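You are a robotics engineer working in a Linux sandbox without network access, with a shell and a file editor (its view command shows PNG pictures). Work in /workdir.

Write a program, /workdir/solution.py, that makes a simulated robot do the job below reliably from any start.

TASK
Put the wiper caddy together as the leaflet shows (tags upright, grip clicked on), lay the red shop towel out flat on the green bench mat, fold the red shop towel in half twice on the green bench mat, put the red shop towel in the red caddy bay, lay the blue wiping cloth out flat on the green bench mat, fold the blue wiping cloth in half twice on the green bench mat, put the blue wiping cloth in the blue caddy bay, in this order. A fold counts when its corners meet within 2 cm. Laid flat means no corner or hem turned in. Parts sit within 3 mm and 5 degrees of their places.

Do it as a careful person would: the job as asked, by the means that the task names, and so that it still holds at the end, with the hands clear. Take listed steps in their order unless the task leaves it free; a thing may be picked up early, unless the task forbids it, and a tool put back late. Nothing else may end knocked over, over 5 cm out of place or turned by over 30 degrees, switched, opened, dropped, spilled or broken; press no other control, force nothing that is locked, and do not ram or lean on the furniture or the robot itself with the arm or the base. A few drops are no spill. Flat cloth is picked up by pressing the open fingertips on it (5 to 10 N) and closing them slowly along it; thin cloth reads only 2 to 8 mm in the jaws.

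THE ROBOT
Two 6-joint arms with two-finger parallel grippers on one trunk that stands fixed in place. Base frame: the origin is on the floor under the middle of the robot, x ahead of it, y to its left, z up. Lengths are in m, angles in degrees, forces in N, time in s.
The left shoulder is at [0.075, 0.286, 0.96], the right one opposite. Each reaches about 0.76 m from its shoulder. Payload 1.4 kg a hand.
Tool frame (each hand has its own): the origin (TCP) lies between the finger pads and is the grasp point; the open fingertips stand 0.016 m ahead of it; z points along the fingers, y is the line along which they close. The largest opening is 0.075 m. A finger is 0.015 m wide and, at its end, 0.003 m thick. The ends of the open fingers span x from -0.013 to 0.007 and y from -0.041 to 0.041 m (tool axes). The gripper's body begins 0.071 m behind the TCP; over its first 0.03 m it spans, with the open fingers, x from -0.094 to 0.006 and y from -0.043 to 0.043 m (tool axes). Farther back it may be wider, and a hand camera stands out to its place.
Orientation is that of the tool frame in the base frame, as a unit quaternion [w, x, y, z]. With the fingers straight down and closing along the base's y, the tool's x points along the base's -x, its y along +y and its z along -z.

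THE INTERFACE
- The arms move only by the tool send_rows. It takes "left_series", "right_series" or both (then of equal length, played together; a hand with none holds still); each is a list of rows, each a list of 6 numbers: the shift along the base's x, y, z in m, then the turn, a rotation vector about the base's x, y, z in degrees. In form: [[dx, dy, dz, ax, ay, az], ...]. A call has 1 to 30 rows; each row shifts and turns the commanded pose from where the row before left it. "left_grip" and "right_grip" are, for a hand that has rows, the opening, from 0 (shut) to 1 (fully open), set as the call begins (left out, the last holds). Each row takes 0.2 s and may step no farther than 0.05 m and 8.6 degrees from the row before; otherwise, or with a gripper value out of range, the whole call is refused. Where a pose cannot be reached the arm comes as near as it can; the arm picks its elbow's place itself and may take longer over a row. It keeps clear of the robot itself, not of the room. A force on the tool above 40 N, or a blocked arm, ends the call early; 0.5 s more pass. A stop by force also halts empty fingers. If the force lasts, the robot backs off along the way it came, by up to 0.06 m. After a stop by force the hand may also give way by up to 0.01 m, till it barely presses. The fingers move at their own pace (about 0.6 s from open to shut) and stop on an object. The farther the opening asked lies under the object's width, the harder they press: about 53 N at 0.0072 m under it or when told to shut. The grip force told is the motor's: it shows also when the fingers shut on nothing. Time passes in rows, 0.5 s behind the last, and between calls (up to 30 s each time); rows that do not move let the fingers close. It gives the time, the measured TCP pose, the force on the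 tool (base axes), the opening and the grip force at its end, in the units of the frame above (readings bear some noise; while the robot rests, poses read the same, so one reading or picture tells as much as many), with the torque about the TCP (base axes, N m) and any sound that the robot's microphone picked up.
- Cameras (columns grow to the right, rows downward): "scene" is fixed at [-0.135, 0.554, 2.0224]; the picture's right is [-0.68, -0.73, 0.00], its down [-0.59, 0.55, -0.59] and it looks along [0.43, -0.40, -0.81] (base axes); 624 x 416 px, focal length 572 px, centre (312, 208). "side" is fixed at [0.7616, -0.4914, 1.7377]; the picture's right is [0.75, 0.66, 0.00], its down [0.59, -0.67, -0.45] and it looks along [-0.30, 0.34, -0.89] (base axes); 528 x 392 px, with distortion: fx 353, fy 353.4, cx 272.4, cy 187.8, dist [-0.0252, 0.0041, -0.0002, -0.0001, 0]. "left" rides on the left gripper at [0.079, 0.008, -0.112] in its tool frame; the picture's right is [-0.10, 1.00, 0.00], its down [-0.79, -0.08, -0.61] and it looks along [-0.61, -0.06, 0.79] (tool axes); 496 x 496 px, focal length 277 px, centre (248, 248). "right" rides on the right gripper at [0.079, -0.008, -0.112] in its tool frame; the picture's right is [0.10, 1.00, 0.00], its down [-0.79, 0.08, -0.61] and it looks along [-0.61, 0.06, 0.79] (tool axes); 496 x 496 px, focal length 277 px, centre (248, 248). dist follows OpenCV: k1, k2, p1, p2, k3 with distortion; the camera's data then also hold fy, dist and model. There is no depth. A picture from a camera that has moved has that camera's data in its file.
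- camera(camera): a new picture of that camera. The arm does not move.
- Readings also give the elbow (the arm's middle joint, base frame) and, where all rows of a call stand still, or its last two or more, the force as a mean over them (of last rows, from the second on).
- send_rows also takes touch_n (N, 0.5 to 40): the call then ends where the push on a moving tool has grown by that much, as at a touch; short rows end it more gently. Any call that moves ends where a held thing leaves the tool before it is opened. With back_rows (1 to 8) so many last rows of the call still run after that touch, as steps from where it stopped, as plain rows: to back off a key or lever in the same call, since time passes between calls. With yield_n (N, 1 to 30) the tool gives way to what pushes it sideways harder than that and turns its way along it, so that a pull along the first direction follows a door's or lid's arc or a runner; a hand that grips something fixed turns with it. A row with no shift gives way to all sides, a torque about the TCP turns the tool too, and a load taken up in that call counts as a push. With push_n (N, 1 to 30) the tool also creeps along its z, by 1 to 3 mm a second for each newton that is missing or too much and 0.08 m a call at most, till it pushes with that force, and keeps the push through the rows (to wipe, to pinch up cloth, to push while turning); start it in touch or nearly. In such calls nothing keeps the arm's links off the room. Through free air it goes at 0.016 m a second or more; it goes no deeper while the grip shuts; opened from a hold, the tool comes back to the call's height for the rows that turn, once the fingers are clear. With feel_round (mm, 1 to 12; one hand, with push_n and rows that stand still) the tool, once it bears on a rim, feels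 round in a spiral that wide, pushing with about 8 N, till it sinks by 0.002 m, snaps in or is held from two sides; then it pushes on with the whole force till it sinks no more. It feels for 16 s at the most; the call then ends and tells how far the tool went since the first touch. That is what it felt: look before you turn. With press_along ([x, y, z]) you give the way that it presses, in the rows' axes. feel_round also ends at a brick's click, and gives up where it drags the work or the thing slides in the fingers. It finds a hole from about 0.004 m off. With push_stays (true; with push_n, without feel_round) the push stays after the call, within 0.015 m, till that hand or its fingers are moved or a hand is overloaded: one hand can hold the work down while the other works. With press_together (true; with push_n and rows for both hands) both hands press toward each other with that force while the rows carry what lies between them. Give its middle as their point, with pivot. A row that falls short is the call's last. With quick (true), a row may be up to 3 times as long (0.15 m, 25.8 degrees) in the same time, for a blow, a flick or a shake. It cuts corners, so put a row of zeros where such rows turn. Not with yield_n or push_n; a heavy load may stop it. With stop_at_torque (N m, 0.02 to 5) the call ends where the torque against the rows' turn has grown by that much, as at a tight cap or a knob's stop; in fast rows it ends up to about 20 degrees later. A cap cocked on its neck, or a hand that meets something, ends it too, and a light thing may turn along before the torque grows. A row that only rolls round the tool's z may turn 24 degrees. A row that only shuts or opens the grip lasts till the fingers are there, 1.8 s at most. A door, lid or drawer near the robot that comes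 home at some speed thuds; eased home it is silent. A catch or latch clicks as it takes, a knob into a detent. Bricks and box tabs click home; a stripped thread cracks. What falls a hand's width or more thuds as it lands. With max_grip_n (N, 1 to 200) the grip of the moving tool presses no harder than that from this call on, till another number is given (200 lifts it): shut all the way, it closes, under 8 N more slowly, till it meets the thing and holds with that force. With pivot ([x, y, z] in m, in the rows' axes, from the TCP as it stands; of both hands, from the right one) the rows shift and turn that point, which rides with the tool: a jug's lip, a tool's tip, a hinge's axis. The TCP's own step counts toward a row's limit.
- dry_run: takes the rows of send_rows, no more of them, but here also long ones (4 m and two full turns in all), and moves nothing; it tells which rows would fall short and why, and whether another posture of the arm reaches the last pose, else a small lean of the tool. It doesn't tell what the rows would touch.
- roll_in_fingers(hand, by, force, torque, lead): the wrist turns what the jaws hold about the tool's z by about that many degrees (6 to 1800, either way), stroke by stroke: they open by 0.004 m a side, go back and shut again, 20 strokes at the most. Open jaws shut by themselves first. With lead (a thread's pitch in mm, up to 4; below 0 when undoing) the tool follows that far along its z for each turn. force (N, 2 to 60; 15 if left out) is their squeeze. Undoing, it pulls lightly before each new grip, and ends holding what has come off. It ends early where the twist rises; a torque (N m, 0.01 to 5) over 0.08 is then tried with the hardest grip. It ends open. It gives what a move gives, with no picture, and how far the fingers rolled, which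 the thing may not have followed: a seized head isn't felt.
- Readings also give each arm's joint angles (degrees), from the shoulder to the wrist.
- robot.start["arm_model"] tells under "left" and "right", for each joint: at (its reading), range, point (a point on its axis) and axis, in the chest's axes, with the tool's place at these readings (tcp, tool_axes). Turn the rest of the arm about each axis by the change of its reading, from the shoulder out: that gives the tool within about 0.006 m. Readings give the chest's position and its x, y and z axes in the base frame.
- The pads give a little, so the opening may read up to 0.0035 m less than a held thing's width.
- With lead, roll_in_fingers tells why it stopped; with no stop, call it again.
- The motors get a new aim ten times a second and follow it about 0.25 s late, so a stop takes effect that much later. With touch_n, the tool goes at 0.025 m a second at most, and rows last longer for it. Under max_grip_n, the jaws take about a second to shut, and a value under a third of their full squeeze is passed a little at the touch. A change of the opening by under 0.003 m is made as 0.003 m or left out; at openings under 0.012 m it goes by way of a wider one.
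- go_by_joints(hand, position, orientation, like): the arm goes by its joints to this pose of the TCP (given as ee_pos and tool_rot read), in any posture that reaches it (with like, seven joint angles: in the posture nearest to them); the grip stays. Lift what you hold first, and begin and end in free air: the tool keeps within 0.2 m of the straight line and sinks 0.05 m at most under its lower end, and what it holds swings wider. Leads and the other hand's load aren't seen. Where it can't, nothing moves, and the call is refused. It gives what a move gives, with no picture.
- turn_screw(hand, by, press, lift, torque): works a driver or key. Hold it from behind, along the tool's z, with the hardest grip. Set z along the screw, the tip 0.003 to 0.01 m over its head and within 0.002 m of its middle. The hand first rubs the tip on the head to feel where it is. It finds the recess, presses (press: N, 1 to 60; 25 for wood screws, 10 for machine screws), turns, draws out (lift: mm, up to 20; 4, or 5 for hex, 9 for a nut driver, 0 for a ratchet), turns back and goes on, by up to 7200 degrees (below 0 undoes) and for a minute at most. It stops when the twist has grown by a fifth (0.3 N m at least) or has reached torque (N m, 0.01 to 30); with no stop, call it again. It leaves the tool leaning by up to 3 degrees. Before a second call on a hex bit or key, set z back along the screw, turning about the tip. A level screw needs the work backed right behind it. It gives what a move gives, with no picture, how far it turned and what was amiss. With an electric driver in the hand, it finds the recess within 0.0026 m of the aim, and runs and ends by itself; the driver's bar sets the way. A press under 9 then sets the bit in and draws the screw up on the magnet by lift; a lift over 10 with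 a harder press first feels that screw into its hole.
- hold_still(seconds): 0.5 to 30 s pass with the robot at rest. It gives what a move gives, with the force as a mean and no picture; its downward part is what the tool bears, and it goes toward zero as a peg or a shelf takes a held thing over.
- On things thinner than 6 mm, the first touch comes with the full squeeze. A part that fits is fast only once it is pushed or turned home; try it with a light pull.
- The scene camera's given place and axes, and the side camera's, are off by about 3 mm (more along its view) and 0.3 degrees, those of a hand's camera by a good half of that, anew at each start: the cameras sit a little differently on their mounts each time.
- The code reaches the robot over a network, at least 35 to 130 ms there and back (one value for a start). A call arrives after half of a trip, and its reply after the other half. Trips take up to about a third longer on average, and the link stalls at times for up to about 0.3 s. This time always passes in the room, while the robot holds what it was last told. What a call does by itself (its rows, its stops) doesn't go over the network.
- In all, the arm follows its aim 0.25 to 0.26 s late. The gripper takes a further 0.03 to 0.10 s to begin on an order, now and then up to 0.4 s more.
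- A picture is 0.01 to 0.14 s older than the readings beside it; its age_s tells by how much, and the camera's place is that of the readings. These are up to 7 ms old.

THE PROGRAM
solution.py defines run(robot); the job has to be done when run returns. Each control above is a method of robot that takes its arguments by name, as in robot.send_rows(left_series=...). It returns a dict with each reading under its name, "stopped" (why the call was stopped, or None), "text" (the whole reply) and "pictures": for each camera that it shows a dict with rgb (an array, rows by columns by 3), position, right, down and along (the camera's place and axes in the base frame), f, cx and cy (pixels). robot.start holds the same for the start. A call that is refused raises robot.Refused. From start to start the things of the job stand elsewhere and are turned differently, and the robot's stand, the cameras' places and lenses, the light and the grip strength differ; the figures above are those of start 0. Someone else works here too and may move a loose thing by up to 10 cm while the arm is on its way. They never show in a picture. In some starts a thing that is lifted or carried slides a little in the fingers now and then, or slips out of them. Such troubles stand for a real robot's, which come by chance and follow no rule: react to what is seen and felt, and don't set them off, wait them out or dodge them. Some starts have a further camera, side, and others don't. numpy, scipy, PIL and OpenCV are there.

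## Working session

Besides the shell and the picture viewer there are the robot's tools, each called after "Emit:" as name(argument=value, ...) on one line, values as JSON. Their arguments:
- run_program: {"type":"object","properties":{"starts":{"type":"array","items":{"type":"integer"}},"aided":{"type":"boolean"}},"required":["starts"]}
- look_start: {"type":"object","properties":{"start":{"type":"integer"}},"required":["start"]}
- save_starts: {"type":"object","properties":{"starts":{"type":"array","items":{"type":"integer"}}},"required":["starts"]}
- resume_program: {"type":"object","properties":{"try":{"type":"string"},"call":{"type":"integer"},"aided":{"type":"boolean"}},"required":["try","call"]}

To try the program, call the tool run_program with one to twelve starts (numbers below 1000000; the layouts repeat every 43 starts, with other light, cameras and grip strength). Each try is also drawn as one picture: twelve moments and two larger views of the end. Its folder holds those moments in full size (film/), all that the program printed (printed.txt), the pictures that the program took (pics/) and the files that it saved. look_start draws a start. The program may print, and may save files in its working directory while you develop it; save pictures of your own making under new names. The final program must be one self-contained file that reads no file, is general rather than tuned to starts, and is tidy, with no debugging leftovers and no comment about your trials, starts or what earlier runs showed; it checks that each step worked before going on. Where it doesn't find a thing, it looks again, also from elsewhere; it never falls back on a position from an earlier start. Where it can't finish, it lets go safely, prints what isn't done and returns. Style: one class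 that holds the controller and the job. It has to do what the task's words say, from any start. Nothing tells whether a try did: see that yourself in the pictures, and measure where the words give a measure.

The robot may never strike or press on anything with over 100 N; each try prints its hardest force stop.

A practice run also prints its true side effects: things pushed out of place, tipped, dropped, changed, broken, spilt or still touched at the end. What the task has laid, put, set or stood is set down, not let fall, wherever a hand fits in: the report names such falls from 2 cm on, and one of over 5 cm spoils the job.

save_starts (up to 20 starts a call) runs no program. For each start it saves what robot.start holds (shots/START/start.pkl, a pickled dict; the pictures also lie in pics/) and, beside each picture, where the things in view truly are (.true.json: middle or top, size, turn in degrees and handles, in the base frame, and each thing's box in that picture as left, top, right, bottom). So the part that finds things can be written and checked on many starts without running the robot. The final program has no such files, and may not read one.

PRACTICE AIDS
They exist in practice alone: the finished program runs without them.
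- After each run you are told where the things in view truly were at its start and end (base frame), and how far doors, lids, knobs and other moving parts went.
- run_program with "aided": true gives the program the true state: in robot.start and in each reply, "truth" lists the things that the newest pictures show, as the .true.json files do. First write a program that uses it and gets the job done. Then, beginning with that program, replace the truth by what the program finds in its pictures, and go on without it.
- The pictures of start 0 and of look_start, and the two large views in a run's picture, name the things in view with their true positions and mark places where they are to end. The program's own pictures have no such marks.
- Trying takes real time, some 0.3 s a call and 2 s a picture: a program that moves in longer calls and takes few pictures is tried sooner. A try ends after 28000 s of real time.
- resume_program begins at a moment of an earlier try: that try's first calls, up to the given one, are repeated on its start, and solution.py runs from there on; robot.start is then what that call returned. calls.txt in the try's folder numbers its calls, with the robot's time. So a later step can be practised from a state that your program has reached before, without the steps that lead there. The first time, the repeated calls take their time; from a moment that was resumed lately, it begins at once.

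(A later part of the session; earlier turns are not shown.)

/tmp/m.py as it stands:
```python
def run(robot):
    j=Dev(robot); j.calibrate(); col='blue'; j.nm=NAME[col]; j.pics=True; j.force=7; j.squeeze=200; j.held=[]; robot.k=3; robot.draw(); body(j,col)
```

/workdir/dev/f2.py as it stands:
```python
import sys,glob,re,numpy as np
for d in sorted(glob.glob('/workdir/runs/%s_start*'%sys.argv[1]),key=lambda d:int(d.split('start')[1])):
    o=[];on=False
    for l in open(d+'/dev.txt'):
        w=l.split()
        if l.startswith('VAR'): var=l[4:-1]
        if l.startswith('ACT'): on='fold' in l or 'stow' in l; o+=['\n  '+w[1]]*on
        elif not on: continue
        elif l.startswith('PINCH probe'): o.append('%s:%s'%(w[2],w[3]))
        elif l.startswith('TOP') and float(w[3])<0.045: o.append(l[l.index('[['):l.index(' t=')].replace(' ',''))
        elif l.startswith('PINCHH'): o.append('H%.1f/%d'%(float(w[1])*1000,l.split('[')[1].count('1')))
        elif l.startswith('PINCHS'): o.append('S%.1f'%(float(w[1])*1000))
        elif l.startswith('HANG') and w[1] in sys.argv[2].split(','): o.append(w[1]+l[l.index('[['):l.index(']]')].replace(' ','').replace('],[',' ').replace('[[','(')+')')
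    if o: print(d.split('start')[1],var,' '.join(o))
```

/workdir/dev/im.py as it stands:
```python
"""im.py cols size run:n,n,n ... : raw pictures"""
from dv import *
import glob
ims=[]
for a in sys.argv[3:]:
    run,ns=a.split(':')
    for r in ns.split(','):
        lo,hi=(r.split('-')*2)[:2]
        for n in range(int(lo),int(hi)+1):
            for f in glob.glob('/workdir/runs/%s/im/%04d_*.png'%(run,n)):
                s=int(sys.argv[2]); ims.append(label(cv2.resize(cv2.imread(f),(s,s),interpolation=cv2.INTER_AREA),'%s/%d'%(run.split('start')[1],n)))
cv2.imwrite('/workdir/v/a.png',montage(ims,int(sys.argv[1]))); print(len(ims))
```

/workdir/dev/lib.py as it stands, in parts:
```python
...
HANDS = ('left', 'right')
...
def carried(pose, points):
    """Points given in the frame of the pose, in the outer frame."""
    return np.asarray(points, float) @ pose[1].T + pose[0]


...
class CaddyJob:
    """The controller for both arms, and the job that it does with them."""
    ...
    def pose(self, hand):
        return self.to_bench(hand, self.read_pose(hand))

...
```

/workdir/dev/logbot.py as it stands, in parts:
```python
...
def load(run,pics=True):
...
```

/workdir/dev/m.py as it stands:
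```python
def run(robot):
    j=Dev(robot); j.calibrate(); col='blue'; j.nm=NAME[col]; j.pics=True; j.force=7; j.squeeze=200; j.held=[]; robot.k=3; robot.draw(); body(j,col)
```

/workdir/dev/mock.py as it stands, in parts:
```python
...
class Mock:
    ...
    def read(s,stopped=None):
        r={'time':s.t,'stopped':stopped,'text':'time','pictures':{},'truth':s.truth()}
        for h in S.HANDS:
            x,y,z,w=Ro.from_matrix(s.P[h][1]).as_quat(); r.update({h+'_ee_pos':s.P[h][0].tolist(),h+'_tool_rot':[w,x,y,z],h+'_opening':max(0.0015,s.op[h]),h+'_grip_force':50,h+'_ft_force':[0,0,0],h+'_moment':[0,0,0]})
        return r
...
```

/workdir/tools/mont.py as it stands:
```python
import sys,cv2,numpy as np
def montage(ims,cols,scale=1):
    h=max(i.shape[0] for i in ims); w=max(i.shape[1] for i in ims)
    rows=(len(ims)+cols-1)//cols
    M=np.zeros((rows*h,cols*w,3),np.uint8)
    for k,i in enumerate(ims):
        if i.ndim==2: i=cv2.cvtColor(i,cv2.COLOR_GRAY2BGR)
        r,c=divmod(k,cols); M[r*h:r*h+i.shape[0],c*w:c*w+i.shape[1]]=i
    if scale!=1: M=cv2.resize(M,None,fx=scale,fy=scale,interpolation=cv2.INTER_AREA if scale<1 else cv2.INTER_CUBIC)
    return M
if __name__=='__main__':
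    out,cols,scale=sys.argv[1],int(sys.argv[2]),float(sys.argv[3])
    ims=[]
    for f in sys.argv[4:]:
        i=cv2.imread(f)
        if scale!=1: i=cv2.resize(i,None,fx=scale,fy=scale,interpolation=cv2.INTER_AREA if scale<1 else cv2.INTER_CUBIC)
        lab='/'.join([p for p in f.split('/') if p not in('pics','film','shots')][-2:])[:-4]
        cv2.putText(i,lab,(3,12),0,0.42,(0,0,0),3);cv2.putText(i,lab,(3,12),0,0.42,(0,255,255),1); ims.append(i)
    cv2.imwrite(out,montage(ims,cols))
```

```bash
cd /workdir; cat dev/devtail.py dev/logbot.py dev/go.sh build.sh
```

```text
# ======================= development harness (not part of the final program)
import sys, pickle, time, os, traceback, builtins
sys.path.insert(0, '/workdir/dev')
from logbot import Log
np.set_printoptions(precision=4, suppress=True, linewidth=200)
cv2.setNumThreads(1)
def say(*a):
    with open('dev.txt', 'a') as f: builtins.print(*a, file=f)
class Dev(CaddyJob):
    def __init__(self, robot):
        self.robot = Log(robot); self.reading = robot.start
        if 'right' in robot.start['pictures'] and 'left' in robot.start['pictures']: super().__init__(self.robot)
        self.t0 = time.time(); os.makedirs('st', exist_ok=True)
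    def state(self): return {k: v for k, v in self.__dict__.items() if k not in ('robot', 'reading', 't0', 'overview')}
    def mark(self, name=''):
        pickle.dump(self.state(), open('st/%04d.pkl' % self.robot.n, 'wb')); say('### MARK', name, 'call', self.robot.n, 'real %.0f' % (time.time() - self.t0), 'sim', self.reading.get('time'))
    def restore(self, run, call):
        self.__dict__.update(pickle.load(open('/workdir/runs/%s/st/%04d.pkl' % (run, call), 'rb'))); self.robot.n = call; self.overview = []; self.__dict__.setdefault('parts', {}); self.__dict__.setdefault('leaflet', (np.array([0.25,0,0.0]), turn(Y,30))); self.__dict__.setdefault('gains', {n: np.ones(3, np.float32) for n in ('left','right','scene','side')})
    def send(self, paths, openings=None, **options):
        t = time.time(); goal = {h: p[-1] for h, p in paths.items()}; ok = super().send(paths, openings, **options); r = self.reading
        who = [f.name for f in traceback.extract_stack()[:-1] if f.name not in ('send', 'move', 'shift', 'set_fingers')][-1]
        say(self.robot.n, who, '%dr %.0fs t=%.0f' % (len(next(iter(paths.values()))), time.time() - t, r['time']), *['| %s %s e%s F%s op %.1f/%.0f' % (h[0], (self.pose(h)[0] * 1000).round(1).tolist(), ((self.read_pose(h)[0] - goal[h][0]) * 1000).round(1).tolist(), r[h + '_ft_force'], r[h + '_opening'] * 1000, r[h + '_grip_force']) for h in paths], options or '', '' if ok else 'STOP %s' % r['stopped'])
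        extra = [l for l in r['text'].split('\n') if not l.startswith(('time', 'left_', 'right_', 'chest', 'left joints', 'right joints', 'stops so far'))]
        if extra: say('    >>', extra)
        return ok
    def picture(self, name):
        view = super().picture(name); view['n'] = self.robot.n; self.keep(view); return view
    def keep(self, view):
        with open('views.pkl', 'ab') as f: pickle.dump(dict({k: v for k, v in view.items() if not (isinstance(v, np.ndarray) and v.size > 1000)}, gain=self.gains[view['name']], bench=self.bench, caddy=self.caddy, truth=dict(self.robot.truth), hands={h: (self.pose(h), self.opening(h)) for h in HANDS}), f)
    def look(self, hand):
        before = self.pose(hand); view = super().look(hand); self.keep(view)
        say(self.robot.n, 'look', hand, 'support', view['support'], 'innov', ((view['tool'][0] - before[0]) * 1000).round(1), np.degrees(to_rotvec(view['tool'][1] @ before[1].T)).round(2), '' if not self.caddy else 'caddy %s %.2f' % ((self.caddy[0][:2] * 1000).round(1), heading(self.caddy[1][:, 0])))
        return view
    def true(self, name, key='centre'):
        return np.array(self.robot.truth[name][key]) - np.array(self.robot.truth['green bench mat']['top']) + MAT_TOP * Z
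    def report(self, name, held=None):
        self.picture('right')
        t = self.robot.truth; n = {'grip': 'carry grip'}.get(name, name); o = ''
        if 'wiper caddy' in t:
            c = t['wiper caddy']; R = turn(Z, c['yaw'] + 90); p = R.T @ (np.array(t[n]['centre']) - c['centre']) + [0, 0.004, 0.025 - PART_SIZE[name][2] / 2] - PART_SEAT[name][0]
            o = 'true %s yaw %.0f tilt %s caddy %s' % ((turn(Z, -PART_SEAT[name][1]) @ p * 1000).round(0), wrap(t[n].get('yaw', 0) - c['yaw'] - 90 - PART_SEAT[name][1], 180), t[n].get('tilt'), (self.true('wiper caddy')[:2] * 1000 - [40, -301]).round())
        if held:
            b = compose(inverse(self.seat_of(name)), compose(self.pose('right'), held)); o += ' belief %s %s' % ((b[0] * 1000).round(1), np.degrees(to_rotvec(b[1])).round(1))
        say('REPORT', self.robot.n, name, o)
NAME = {'red': 'red shop towel', 'blue': 'blue wiping cloth'}
def _plan(self, P): pickle.dump((self.seen_n, P), open('plans.pkl', 'ab'))
def _shot(self, t, cams=('left',)):
    if not self.pics: return
    for h in cams: self.picture(h)
    self.corners(t)
def _corners(self, t):
    c = self.true(self.nm, 'own_corners'); say('HANG', t, (c*1000).round().astype(int).tolist(), np.sort(length(c[:, None] - c[None])[np.triu_indices(4, 1)] * 1000).round())
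def _whole(self, colour, views):
    n0 = self.robot.n; cloth = CaddyJob.whole_cloth(self, colour, views); self.nm = NAME[colour]; self.seen_n = self.robot.n
    if cloth:
        cloth['ns'] = [v['n'] for v in views]; pickle.dump((self.robot.n, cloth), open('cloths.pkl', 'ab'))
        try: f = [np.round(x * 1000).astype(int).tolist() for x in (rectangle_faults(cloth, 0, 0) if cloth['area'] < 0.045 else hem_faults(cloth)[1:])]
        except Exception as e: f = repr(e)
        say('TOP', self.robot.n, colour, '%.4f' % cloth['area'], self.robot.truth.get(self.nm, {}).get('lies_open'), f, 't=%.0f' % self.reading['time'])
        if self.nm in self.robot.truth: self.corners('top')
        self.mark('seen')
    return cloth
Dev.plan, Dev.shot, Dev.corners, Dev.whole_cloth = _plan, _shot, _corners, _whole
Dev.pics = False; Dev.seen_n = 0; Dev.random = np.random.default_rng(0); Dev.H = 0.014; Dev.sweep = 0.014; Dev.tilt = 7; Dev.fol = 0.028
Dev.deep = 0.017
Dev.wanted = 0.012; Dev.taut = 0.003; Dev.slack = 0.004; Dev.sweep = 0.045; Dev.spans = (0.075, 0.0); Dev.back = 0.055; Dev.empty_bays = ['red', 'blue']
def _truly(self, name):
    n = {'grip': 'carry grip'}.get(name, name); t = self.robot.truth.get(n)
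    return t and 'true %s yaw %s tilt %s' % (self.true(n).round(3), t.get('yaw'), t.get('tilt'))
Dev.truly = _truly
import pickle,time,numpy as np,cv2,os
class Log:
    """dev wrapper: records every call"""
    def __init__(s,robot):
        s._r=robot; s.start=robot.start; s.Refused=robot.Refused; s.n=0; s.f=open('log.pkl','wb'); s.t0=time.time()
        os.makedirs('im',exist_ok=True)
        s.truth={}
        s._rec('start',{},robot.start,0)
    def _rec(s,name,kw,r,dt):
        d=dict(r); P={}
        for c,p in (r.get('pictures') or {}).items():
            p=dict(p); fn='im/%04d_%s.png'%(s.n,c); cv2.imwrite(fn,p.pop('rgb')[...,::-1],[cv2.IMWRITE_PNG_COMPRESSION,1]); p['file']=fn; P[c]=p
        d['pictures']=P
        for t in r.get('truth') or []: s.truth[t['name']]=t
        pickle.dump((s.n,name,kw,d,dt),s.f); s.f.flush()
    def __getattr__(s,name):
        fn=getattr(s._r,name)
        def call(**kw):
            t=time.time(); s.n+=1
            r=fn(**kw); s._rec(name,kw,r,time.time()-t); return r
        return call
def load(run,pics=True):
    out=[]
    with open(run+'/log.pkl','rb') as f:
        while True:
            try: e=pickle.load(f)
            except Exception: break
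            if pics:
                for p in e[3]['pictures'].values(): p['rgb']=cv2.imread(run+'/'+p['file'])[...,::-1].copy()
            out.append(e)
    return out
cd /workdir; M=dev/m.py; grep -q "calibrate" exp/r.py && M=""
./build.sh "$@" exp/r.py $M && python3 dev/mock.py ${MS:-1} && ./build.sh "$@" exp/r.py dev/guard.py
#!/bin/bash
# usage: build.sh [experiment.py]   (no argument: the final program)
cd /workdir
if [ -n "$1" ]; then cat src/[1-8]*.py dev/devtail.py "$@" > solution.py; else cat src/*.py > solution.py; fi
cat src/[1-8]*.py > dev/lib.py
python3 -m py_compile solution.py
```

```bash
cd /workdir; cat > dev/f1.py <<'E'
import sys,glob,re,numpy as np,ast
for run in sys.argv[1:]:
  for d in sorted(glob.glob('/workdir/runs/%s_start*'%run),key=lambda d:int(d.split('start')[1])):
    L=open(d+'/dev.txt').read().split('\n'); last=None
    for i,l in enumerate(L):
        if l.startswith('HANG top'): last=np.array(ast.literal_eval(l[l.index('[['):l.index(']]')+2]))
        if l.startswith('ACT fold1'):
            c0=last; rows=[]
            for m in L[i+1:]:
                if re.match(r'\d+ (press|pinch) ',m): rows.append(m)
                if m.startswith('HANG top'): c1=np.array(ast.literal_eval(m[m.index('[['):m.index(']]')+2])); break
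            if len(rows)<3: continue
            o=[]
            for h,sg in (('l',1),('r',-1)):
                k=[j for j in np.argsort(c0[:,0]) if c0[j,1]*sg>0]
                if len(k)!=2: continue
                mid=c0[k].mean(0)
                P=[ast.literal_eval(re.search(r'\| %s (\[.*?\])'%h,r).group(1)) for r in rows[:2]]
                op=re.search(r'\| %s .*? op ([\d.]+)'%h,rows[1]).group(1)
                o.append('%s x%+.0f>%+.0f in%.0f z%.0f op%s => dx%+3d dy%+3d'%(h,P[0][0]-mid[0],P[1][0]-mid[0],(mid[1]-P[1][1])*sg,P[1][2],op,*(c1[k[1]]-c1[k[0]])[:2]))
            print(d.split('runs/')[1],len(rows),' | '.join(o))
E
python3 dev/f1.py 046 050; nproc; free -g | head -2; lscpu | grep "Model name"
```

```text
046_start86 3 l x-0>+0 in18 z19 op2.2 => dx -2 dy -9 | r x-6>-4 in12 z18 op1.8 => dx+10 dy-10
046_start86 3 l x-1>+3 in15 z20 op2.2 => dx+218 dy -4 | r x-2>-1 in14 z18 op7.9 => dx+233 dy +3
046_start87 3 l x-2>-8 in14 z20 op2.1 => dx +4 dy +6 | r x-5>-4 in14 z22 op2.9 => dx -2 dy +4
046_start88 3 l x-10>-10 in12 z19 op2.1 => dx-36 dy-11 | r x-3>-6 in15 z21 op2.1 => dx +1 dy-14
046_start89 3 l x+0>-1 in13 z21 op2.1 => dx +1 dy +1 | r x+1>-0 in14 z19 op1.9 => dx +4 dy +3
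046_start94 3 l x-2>-2 in15 z20 op2.2 => dx -3 dy +3 | r x-3>-4 in14 z21 op2.2 => dx +0 dy -3
046_start94 3 l x+0>-0 in13 z20 op2.2 => dx -1 dy +3 | r x-1>-2 in15 z22 op2.0 => dx -1 dy -1
046_start102 3 l x-2>-3 in15 z20 op2.2 => dx +1 dy +2 | r x+0>+0 in16 z21 op2.7 => dx +4 dy -1
046_start102 3 l x-5>-6 in9 z20 op2.2 => dx -1 dy +9 | r x-3>-4 in15 z20 op2.2 => dx -1 dy +2
046_start103 3 l x-3>-2 in15 z22 op2.0 => dx +0 dy -6 | r x+2>-1 in12 z22 op2.0 => dx +2 dy +1
046_start104 3 l x-4>-4 in12 z22 op2.2 => dx -4 dy -5 | r x-5>-8 in10 z20 op1.9 => dx -6 dy -5
046_start105 7 l x-5>-7 in13 z21 op0.0 => dx +0 dy -1 | r x-3>-5 in13 z23 op2.7 => dx -1 dy +0
046_start107 3 l x-2>-3 in14 z21 op2.0 => dx -3 dy +4 | r x-4>-6 in14 z19 op2.0 => dx -2 dy +1
046_start111 3 l x-2>-3 in13 z18 op2.2 => dx+10 dy+17 | r x-2>-3 in15 z21 op2.6 => dx -2 dy +4
046_start114 3 l x-0>-0 in18 z23 op1.9 => dx +0 dy +2 | r x-2>-5 in12 z21 op2.1 => dx -7 dy -6
046_start114 7 l x+5>+2 in14 z23 op0.0 => dx+12 dy +9 | r x-5>-6 in16 z21 op2.1 => dx -1 dy +5
050_start196 3 l x-4>-4 in13 z23 op2.0 => dx -4 dy +5 | r x-4>-6 in15 z21 op2.6 => dx -6 dy -2
050_start197 3 l x-1>-2 in14 z19 op2.2 => dx+11 dy+17 | r x-4>-5 in15 z22 op2.2 => dx-10 dy +4
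050_start197 7 l x+0>-1 in13 z18 op0.3 => dx+25 dy+14 | r x-6>-6 in14 z22 op1.6 => dx-34 dy+19
050_start197 3 l x-6>-6 in16 z18 op2.7 => dx+15 dy +3 | r x-6>-5 in9 z22 op5.7 => dx -5 dy -3
050_start198 3 l x-5>-5 in13 z20 op2.2 => dx -5 dy-14 | r x-2>-2 in13 z19 op1.3 => dx+30 dy-13
050_start198 7 l x-3>-3 in14 z20 op2.2 => dx +5 dy+17 | r x-1>-0 in12 z19 op0.0 => dx-18 dy+23
050_start199 7 l x+4>+8 in15 z23 op2.3 => dx +3 dy -2 | r x-4>+1 in11 z23 op0.0 => dx -4 dy -7
050_start199 3 l x-0>+1 in12 z23 op2.1 => dx +0 dy +4 | r x-1>+4 in16 z23 op1.5 => dx -1 dy +4
050_start200 7 l x-1>+2 in15 z21 op0.0 => dx-10 dy-22 | r x-2>-4 in15 z24 op0.0 => dx+12 dy-13
050_start200 7 l x-6>-6 in10 z22 op2.0 => dx -5 dy+13 | r x-6>-4 in15 z24 op0.8 => dx -1 dy +1
050_start202 3 l x-0>+1 in17 z22 op2.7 => dx +0 dy -2 | r x-1>-0 in13 z20 op2.2 => dx +2 dy -1
050_start202 3 l x-2>-2 in15 z22 op2.2 => dx -2 dy -2 | r x-4>-3 in8 z20 op2.5 => dx -3 dy -7
050_start202 7 l x-8>-8 in14 z22 op0.0 => dx-29 dy-22 | r x-3>-3 in10 z20 op2.1 => dx -2 dy-24
050_start203 3 l x+1>+2 in14 z19 op2.9 => dx +2 dy -2 | r x-2>-1 in15 z20 op2.8 => dx +1 dy -2
050_start219 3 l x-3>-3 in14 z18 op2.1 => dx +1 dy +3 | r x+3>+2 in14 z23 op1.5 => dx -3 dy +0
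050_start219 3 l x-3>-3 in16 z17 op2.1 => dx +1 dy +1 | r x-3>-2 in15 z23 op2.1 => dx +1 dy -2
050_start223 3 l x+2>+2 in14 z21 op2.1 => dx +8 dy +0 | r x-5>-4 in15 z18 op2.3 => dx +8 dy -2
050_start226 3 l x-3>-3 in14 z21 op2.0 => dx +1 dy +7 | r x-3>+4 in18 z21 op2.0 => dx-15 dy +9
050_start226 3 l x-1>+2 in18 z21 op2.0 => dx+14 dy-15 | r x-0>-2 in15 z21 op2.0 => dx +2 dy -4
2
               total        used        free      shared  buff/cache   available
Mem:               3           0           2           0           0           3bash: lscpu: command not found
```

```bash
cd /workdir; cat src/[1-8]*.py > dev/lib.py; cd dev; cat > pin2.py <<'E'
from dv import *
import glob,re,os
rows=[]
for run in sys.argv[1:]:
  for d in sorted(glob.glob('/workdir/runs/%s_start*'%run)):
    log={e[0]:e for e in load(d,False)}; sts=sorted(int(f[:4]) for f in os.listdir(d+'/st'))
    L=open(d+'/dev.txt').read().split('\n'); act=''; prev=''; op=0
    for l in L:
        if l.startswith('ACT'): act=l[4:]; first=True
        if l.startswith('TOP'): op=float(l.split()[3])
        m=re.match(r'(\d+) (\w+) ',l)
        if not m: continue
        if m.group(2)=='pinch' and prev=='press' and op>0.06:
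            n=int(m.group(1)); j=CaddyJob.__new__(CaddyJob); j.__dict__.update(pickle.load(open(d+'/st/%04d.pkl'%max(s for s in sts if s<n),'rb')))
            for h in HANDS:
                if h+'_series' in log[n][2]:
                    P=[]
                    for k in (n-2,n-1,n): j.reading=log[k][3]; P.append(j.pose(h))
                    F=[log[k][3][h+'_ft_force'][2] for k in (n-2,n-1,n)]
                    rows.append((d.split('start')[1],n,act.replace(' ',''),h[0],first,np.degrees(P[1][1][2,1]),np.degrees(P[2][1][2,1]),np.degrees(np.arcsin(P[1][1][2,0])),carried(P[1],[0.004,0,0.018])[2]*1000,carried(P[2],[0.004,0,0.018])[2]*1000,F[1],F[2],log[n][3][h+'_opening']*1000))
            first=False
        prev=m.group(2)
print(len(rows))
A=np.array([r[5:] for r in rows]); first=np.array([r[4] for r in rows])
for name,k,edges in (('|roll|',None,[0,.3,.6,1,1.5,2,9]),('lean',2,[-60,-35,-25,-15,-5,5,15,40]),('z',3,[-9,0,1,2,3,4,5,20]),('F',5,[-20,0,3,6,9,12,40])):
    v=abs(A[:,0]) if k is None else A[:,k]
    print(name,' '.join('%g..%g: %d/%d'%(a,b,((A[:,7]<1.7)&s).sum(),s.sum()) for a,b in zip(edges,edges[1:]) for s in [(v>=a)&(v<b)&first]))
for key in (0,2,3):
    print(' '.join('%s: %d/%d'%(u,sum(r[-1]<1.7 for r in rows if r[key]==u and r[4]),sum(1 for r in rows if r[key]==u and r[4])) for u in sorted({r[key] for r in rows})))
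for r in rows:
    if r[-1]<1.7: print(*r[:5],np.round(r[5:],1))
E
python3 pin2.py 046 050 | head -60
```

```text
291
|roll| 0..0.3: 22/192 0.3..0.6: 5/42 0.6..1: 5/23 1..1.5: 1/3 1.5..2: 3/6 2..9: 0/0
lean -60..-35: 0/0 -35..-25: 0/1 -25..-15: 0/11 -15..-5: 33/208 -5..5: 3/46 5..15: 0/0 15..40: 0/0
z -9..0: 5/22 0..1: 4/26 1..2: 3/48 2..3: 7/59 3..4: 8/73 4..5: 5/26 5..20: 4/12
F -20..0: 0/0 0..3: 0/0 3..6: 0/5 6..9: 25/167 9..12: 9/85 12..40: 2/9
102: 1/6 103: 2/6 104: 0/4 105: 1/12 107: 1/8 111: 0/10 114: 3/10 196: 2/14 197: 2/14 198: 6/14 199: 3/8 200: 3/24 201: 3/22 202: 2/10 203: 1/18 219: 1/8 223: 1/10 226: 0/22 86: 0/10 87: 1/12 88: 2/12 89: 1/8 94: 0/4
fold1: 13/70 lay-1: 6/64 lay-10.03: 0/12 lay-10.045: 4/20 lay1: 7/62 lay10.03: 5/26 lay10.045: 1/12
l: 16/133 r: 20/133
102 102 lay10.045 l True [ -0.1  -0.8 -10.1   1.6   1.8   9.9   5.7   1.3]
103 84 lay-10.045 l True [  0.2   1.4 -10.2   3.8   4.   11.1   8.5   0. ]
103 117 lay10.03 r True [ -0.4   0.4 -10.    3.1   2.7  10.6   7.2   1.4]
105 292 fold1 l True [ 0.2 -0.3 -0.8  2.6  2.9  8.9  7.   0. ]
107 277 lay-10.045 r True [-0.2  0.1 -9.9  0.7  0.6  8.   7.7  0. ]
114 255 lay10.03 r True [ 0.  -1.3 -9.7  2.8  2.9  7.8  7.8  0. ]
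114 292 lay-10.045 r True [-0.2 -1.9 -9.7  2.4  2.   8.5  8.   0. ]
114 316 fold1 l True [  0.4  -0.2 -10.3   4.5   4.3  10.9  10.4   0. ]
87 351 lay10.03 r True [-0.2 -1.  -9.9  3.6  3.1  8.5  8.5  0. ]
87 355 lay10.03 r False [-0.4  0.2 -9.7  2.9  3.  10.6  8.5  0. ]
88 101 lay-10.045 l True [ -0.2   0.5 -10.2   0.3   0.1   6.1   5.9   0. ]
88 358 lay10.03 l True [-0.3  0.2 -9.7 -1.3 -1.4  6.9  6.   0. ]
89 305 lay10.03 l True [ -0.8   0.2 -10.    2.2   2.2   8.8   8.1   1.6]
196 292 lay-1 l True [  0.   -0.8 -10.3   5.3   5.1  11.4  11.6   0. ]
196 511 lay-1 l True [  0.2   0.1 -10.3   5.3   5.3   9.3   9.6   1. ]
197 555 fold1 l True [-0.2 -0.3 -0.3  0.5  0.6  7.1  7.6  0.3]
197 555 fold1 r True [ 0.6  0.4 -8.8  3.2  3.3  7.8  9.4  1.6]
198 279 fold1 r True [ -0.   -0.  -10.    0.1  -0.1   6.7   8.3   1.3]
198 414 lay1 l True [  0.1  -0.2 -10.5   1.2   1.5   9.8   8.3   0. ]
198 414 lay1 r True [ 0.1 -0.2 -9.9 -0.9 -1.1  7.6  8.2  1.6]
198 418 lay1 l False [  0.2  -0.2 -10.1   1.3   1.6   9.2   9.4   0. ]
198 463 lay-1 l True [  0.2  -0.7 -10.1   2.2   1.9   8.4   7.8   1.4]
198 473 lay1 r True [ 0.3 -0.3 -9.8 -0.2 -0.5  7.5  7.6  0.5]
198 568 fold1 r True [  0.   -0.2 -10.4  -0.   -0.1   8.    6.9   0. ]
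199 240 lay1 r True [ 0.7 -0.2 -9.9  3.3  3.4  8.8  8.1  1.1]
199 295 fold1 r True [ 1.4  0.2 -8.9  4.1  3.8  8.3  9.1  0. ]
199 463 fold1 r True [ 1.7  0.3 -9.5  4.2  4.1  7.3  7.6  1.5]
200 582 fold1 l True [-0.6 -0.4 -0.4  3.   3.2  9.6  7.9  0. ]
200 582 fold1 r True [-0.2 -0.  -9.9  5.2  5.   9.2  9.2  0. ]
200 642 fold1 r True [ 0.1 -0.1 -9.9  5.2  5.3  8.8  9.7  0.8]
201 367 lay1 r True [ -0.1   0.2 -10.3   2.8   2.4   8.5   9.    1.4]
201 605 lay-1 l True [ 1.7  0.1 -9.3  4.1  3.8 12.8 12.5  1.4]
201 670 lay-1 l True [ 1.7  0.4 -9.3  3.8  3.4 12.  11.2  0. ]
201 674 lay-1 l False [ 1.5  0.3 -9.7  3.3  3.3  9.8 10.7  0. ]
201 678 lay-1 l False [ 1.8  0.2 -9.6  3.7  3.2 11.2  9.9  0.8]
202 482 lay-1 r True [ 0.8  0.8 -9.5  2.1  1.8  8.7  8.1  0. ]
202 607 fold1 l True [ -0.2  -0.1 -10.3   3.8   3.7   8.8   8.7   0. ]
203 462 lay1 r True [ -0.2  -0.7 -10.2   1.3   1.8   7.3   7.2   0. ]
219 269 fold1 r True [-0.1 -0.1 -9.6  4.8  4.9  7.7  8.   1.5]
223 566 lay1 r True [ 0.7 -0.1 -9.6 -0.9 -0.8  7.3  7.1  1.4]
```

```bash
cd /workdir; (python3 dev/f2.py 046 top,up2,bay; python3 dev/f2.py 050 top,up2,bay) | grep -E "^[0-9]|up2|bay" | sed -E 's/fold2 .* (\S+ H\S+ S)/\1/' | cut -c1-200; cd dev; python3 im.py 6 320 050_start197:390,395,397 050_start199:342,347,349 050_start202:529,534,536 050_start199:509-516
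```

```text
86 0.006 
87 0.006 
  8.9:11.5 H2.1/0 S1.7 up2(-90,203,20 -81,167,14 -68,170,15 -69,203,29) [[148,130,137,128],[13,2,5,2],9] top(-92,148,5 -79,149,4 -71,149,3 -74,135,10) 
  stow bay(67,-239,6 74,-242,7 74,-242,5 72,-248,10)
88 0.0 
  7.2:16.5 H2.3/0 S2.1 up2(-95,173,24 -67,216,15 -105,210,18 -100,186,11) [[143,136,149,129],[4,3,3,8],5] top(-87,137,3 -63,154,17 -103,150,3 -95,134,3) 
  stow bay(-109,-237,5 -91,-230,23 -124,-220,15 -113,-219,8)
89 0.0 
94 0.006 
  6.4:12.5 H4.7/0 S3.2 up2(-44,163,13 -45,184,14 -35,206,24 -36,161,16) [[137,139,135,132],[6,1,6,0],4] top(-46,146,5 -49,147,8 -44,138,13 -42,141,3) 
  stow bay(-120,-229,7 -120,-229,9 -118,-237,18 -115,-234,5)
102 0.006 
103 0.006 
  5.4:9.5 H4.3/0 S3.7 up2(-96,179,12 -91,175,14 -86,198,17 -101,195,14) [[138,140,136,131],[5,4,6,2],4] top(-93,149,5 -94,143,3 -88,147,12 -97,150,10) 
  stow bay(77,-225,7 75,-231,5 80,-226,13 76,-224,9)
104 0.0 
105 0.0 
  5.3:12.0 H5.3/0 S2.3 up2(-93,208,21 -89,184,15 -88,176,15 -83,203,25) [[134,143,140,127],[1,5,7,10],7] top(-86,148,8 -84,152,4 -83,147,3 -80,145,9) 
  stow bay(76,-221,8 78,-220,6 80,-226,5 76,-226,11)
107 0.006 
  6.4:12.5 H3.2/0 S2.0 up2(-100,198,14 -91,175,14 -80,174,14 -80,199,19) [[144,141,133,124],[5,4,6,2],6] top(-97,149,3 -86,148,3 -81,144,3 -84,146,9) 
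  stow bay(64,-223,6 70,-224,5 68,-229,5 79,-223,11)
111 0.006 
114 0.006 
196 0.0 
  8.9:14.0 H2.6/0 S2.6 up2(-106,210,21 -89,167,15 -89,165,18 -97,218,30) [[136,137,133,127],[6,3,8,3],6] top(-97,147,9 -91,147,3 -88,141,3 -89,141,20) 
  stow bay(-122,-229,12 -117,-229,5 -118,-238,5 -115,-236,23)
197 0.006 
  10.1:13.5 H1.9/0 S1.9 up2(-33,156,25 -46,184,13 -69,203,24 -62,204,45) [[139,136,142,130],[7,4,5,12],9] top(-14,144,3 -41,146,3 -64,144,8 -57,124,8) 
  stow bay(-94,-229,5 -116,-224,5 -131,-223,9 -122,-245,11) 
  7.7:11.5 H3.0/0 S3.0 up2(-46,220,29 -51,208,21 -54,190,15 -42,183,20) [[154,139,132,125],[6,4,6,1],7] top(-51,141,20 -57,145,5 -61,144,3 -43,142,3)
198 0.0 
199 0.006 
  8.6:15.5 H2.9/0 S3.2 up2(-100,209,32 -103,184,26 -98,160,23 -89,162,31) [[137,136,137,131],[1,6,7,1],4] top(-99,139,19 -89,144,5 -89,144,3 -68,128,8) 
  stow bay(-127,-235,16 -111,-226,8 -113,-224,5 -109,-237,5) 
  7.8:11.5 H5.2/0 S3.2 up2(-105,184,17 -99,182,18 -99,176,17 -102,187,29) [[140,137,138,131],[4,3,5,1],4] top(-100,145,3 -92,145,4 -94,143,3 -98,140,6) 
  stow bay(78,-226,7 82,-228,6 78,-233,5 79,-231,9)
200 0.0 
  8.3:10.0 H2.4/0 S2.8 up2(-83,188,19 -89,191,15 -95,195,21 -84,223,33) [[131,135,132,130],[1,3,5,1],4] top(-75,140,3 -75,146,4 -84,148,3 -67,138,21) 
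  stow bay(-121,-232,5 -112,-224,5 -117,-221,6 -101,-232,24)
202 0.0 
  6.6:18.5 H2.7/0 S2.7 up2(-94,161,26 -103,216,30 -104,212,24 -93,185,17) [[145,137,131,129],[3,4,4,6],4] top(-88,135,3 -95,142,10 -100,144,3 -84,145,3) 
  stow bay(-116,-234,5 -123,-233,15 -126,-225,5 -114,-224,6) 
  7.0:13.5 H2.2/0 S4.3 up2(-92,187,16 -73,170,29 -83,209,13 -93,207,21) [[145,142,141,116],[4,8,7,2],7] top(-92,140,3 -72,117,5 -79,147,6 -96,140,10) 
  fold2 12.8:16.5 H1.8/0 S2.5 up2(-79,208,6 -100,157,36 -109,194,19 -111,190,29) [[155,133,149,130],[5,6,4,4],4] top(-77,151,16 -89,130,3 -106,144,3 -109,140,3)
203 0.006 
219 0.006 
  8.5:12.5 H2.9/0 S3.4 up2(-113,196,19 -107,181,14 -93,174,17 -89,202,22) [[137,142,127,127],[6,5,6,2],6] top(-107,145,4 -101,146,3 -81,144,3 -88,143,10) 
  stow bay(-122,-224,14 -117,-225,12 -112,-229,5 -106,-227,15) 
  7.0:10.5 H5.5/0 S2.9 up2(-95,228,32 -104,192,21 -97,170,16 -94,160,21) [[147,148,131,127],[8,10,7,1],7] top(-120,129,5 -112,146,5 -108,145,4 -104,138,3) 
  stow bay(70,-236,5 86,-224,8 89,-223,5 87,-232,5)
223 0.006 
226 0.0 
  fold2 9.3:11.0 H2.0/0 S1.7 up2(-49,218,27 -52,191,15 -23,174,13 -28,227,57) [[126,143,128,123],[8,9,10,7],7] top(-40,137,18 -43,149,3 7,147,3 -36,103,7) 
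12
```

View /workdir/v/a.png

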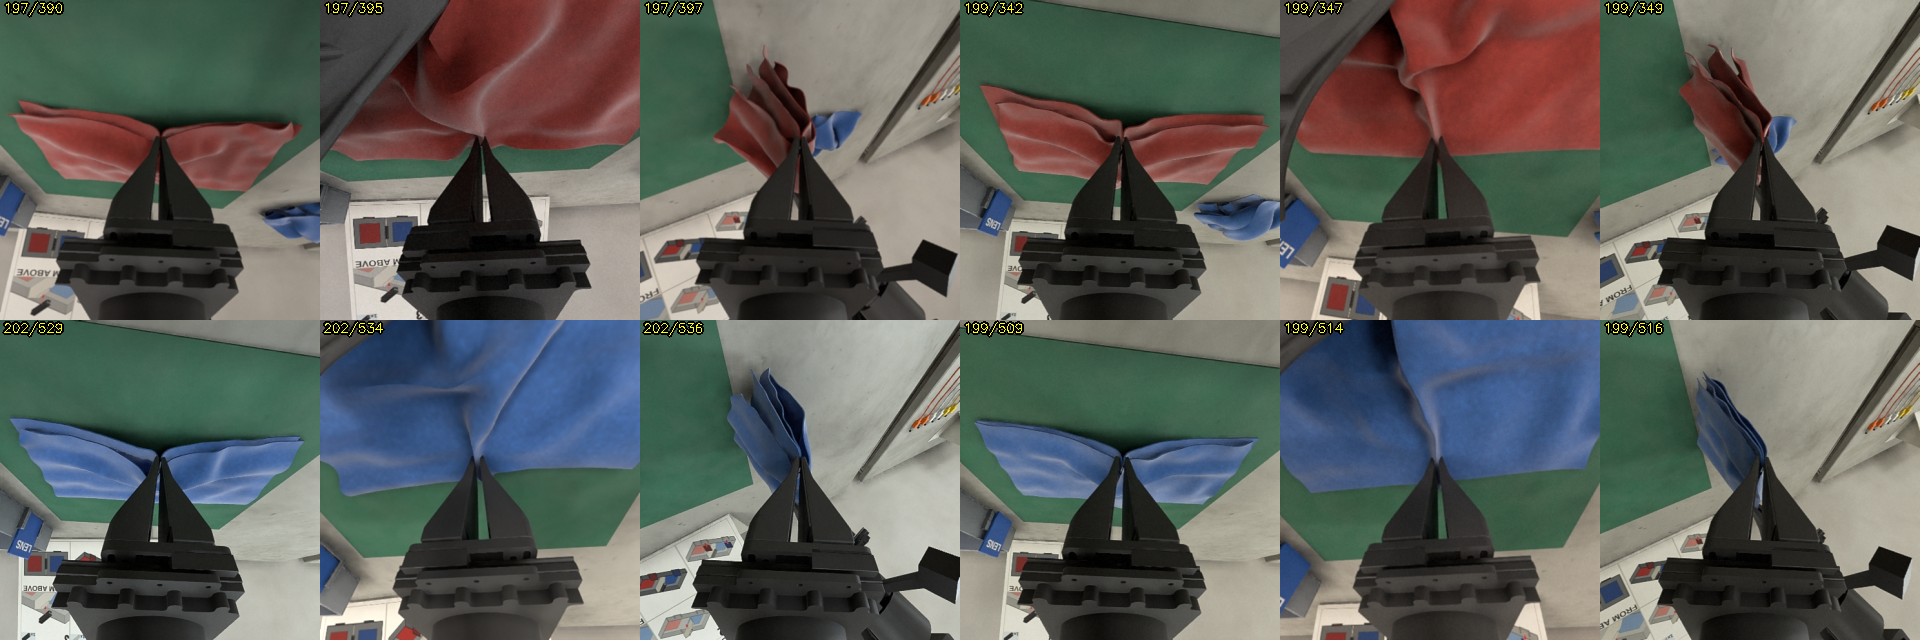

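```bash
cd /workdir/dev; cat t35.py; for s in "223 424 446" "203 291 333" "198 289 328" "226 529 560"; do set -- $s; ls ../runs/050_start$1/im | awk -F_ -v a=$2 -v b=$3 '$1>=a && $1<=b && $2=="right.png" {printf "%d,",$1}'; echo; done; grep -A28 -m1 "ACT fold2" ../runs/050_start223/dev.txt | cut -c1-150
```

```text
from dv import *
ims=[]
for a in sys.argv[1:]:
    run,ns=a.split(':')
    for n in ns.split(','):
        im=cv2.imread('/workdir/runs/%s/im/%04d_right.png'%(run,int(n)))[140:260,170:340]
        ims.append(label(cv2.resize(im,None,fx=2.4,fy=2.4,interpolation=cv2.INTER_CUBIC),run[-2:]+'/'+n))
cv2.imwrite('/workdir/v/a.png',montage(ims,4))
426,428,433,436,440,
293,295,300,303,306,309,312,316,320,323,326,
291,293,297,300,304,307,311,314,318,321,
531,533,538,543,547,550,554,558,
ACT fold2
424 park 10r 3s t=728 | l [-116.1, 488.2, 247.2] e[1.6, 1.9, -2.7] F[-0.2, -0.7, -0.5] op 0.0/41  
425 hover 10r 3s t=731 | r [-38.2, 9.3, 39.0] e[0.6, -1.7, 3.3] F[-0.9, -0.1, 1.3] op 36.1/0 {'max_grip_n': 200} 
PINCH edges [-1.  -0.5 -0.5] [-1.  -0.5 -0.5] [0.02 0.02 0.01]
427 press 5r 3s t=732 | r [-39.7, 11.0, 18.8] e[4.2, 2.6, 6.4] F[0.0, 0.2, 3.1] op 36.1/0  
PINCH edges [-0.5  0.   0. ] [-0.5  0.   0. ] [0.02 0.04 0.03]
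PINCH probe 6.4 0.0 0.0 -2.6 -0.1 8.0
429 take_hems 3r 4s t=734 | r [-30.6, 11.1, 18.8] e[-6.8, -1.4, 3.0] F[-1.8, -0.6, 1.2] op 36.1/0  
430 take_hems 1r 3s t=735 | r [-26.0, 11.2, 19.1] e[-6.1, -1.2, 3.2] F[-1.6, -0.5, 0.7] op 36.1/0  
PINCH push 3.9 -0.7
431 take_hems 3r 4s t=736 | r [-42.8, 7.7, 32.2] e[0.6, -2.5, -1.1] F[1.3, 0.0, 0.5] op 36.1/0  
432 press 4r 1s t=738 | r [-43.3, 8.0, 19.4] e[0.5, -1.3, 2.5] F[-0.1, -0.3, 0.5] op 36.1/0  
PINCH edges [11. 12. 13.] [11. 12. 13.] [0.01 0.03 0.03]
PINCH probe -9.2 0.0 12.0 -2.0 -3.2 8.0
434 take_hems 2r 1s t=739 | r [-31.7, 10.0, 32.3] e[-2.1, -1.8, -1.0] F[-0.5, -0.1, 0.7] op 36.1/0  
435 press 4r 4s t=740 | r [-24.4, 9.6, 20.0] e[1.7, 1.1, 3.5] F[1.0, 0.4, 0.7] op 36.1/0  
PINCH edges [ 9.5 11.  11.5] [ 9.5 11.  11.5] [0.02 0.02 0.02]
PINCH probe 10.7 0.0 11.0 -1.4 -1.5 23.2
437 take_hems 3r 5s t=742 | r [-9.7, 9.8, 21.6] e[-4.5, -1.7, 1.5] F[0.4, 0.8, 0.2] op 36.1/0  
PINCH push -1.7 -1.7
438 take_hems 3r 4s t=743 | r [-28.5, 7.9, 31.4] e[-0.2, -2.1, -1.8] F[0.2, 0.3, -0.6] op 36.1/0  
439 press 4r 3s t=744 | r [-27.7, 8.2, 19.5] e[0.8, -0.9, 2.1] F[0.0, 0.6, 0.5] op 36.1/0  
PINCH edges [22.5 23.5 23. ] [22.5 23.5 23. ] [0.03 0.02 0.03]
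PINCH probe -4.6 0.0 23.0 -1.9 -2.9 23.0
441 take_hems 2r 3s t=746 | r [-21.3, 9.0, 30.7] e[-2.4, -2.3, -2.6] F[-1.1, 0.1, -0.2] op 36.1/0  
442 put_down 1r 2s t=746 | r [-20.9, 10.0, 29.4] e[0.4, 1.1, 2.3] F[-0.2, 0.5, 2.0] op 36.1/0  
443 let_go 1r 3s t=747 | r [-21.6, 9.1, 28.4] e[-0.3, 0.2, 1.3] F[-0.2, 0.3, -0.3] op 29.0/0  
444 let_go 2r 3s t=748 | r [-22.1, 7.8, 105.1] e[-0.8, -1.2, -1.9] F[1.6, 0.3, -0.5] op 29.0/0  
445 survey 10r 4s t=751 | l [-127.7, 131.5, 328.4] e[1.3, 0.5, -1.6] F[0.6, -0.3, 0.3] op 0.0/41 | r [-131.8, -130.0, 327.8] e[-1.8, -0.0, -2.2] F[0.3
```

```bash
cd /workdir/dev; python3 t35.py 050_start223:428,433,436,440 050_start198:293,297,300,304 050_start203:295,300,316,320 050_start226:533,538,543,547
```

```text
(no output)
```

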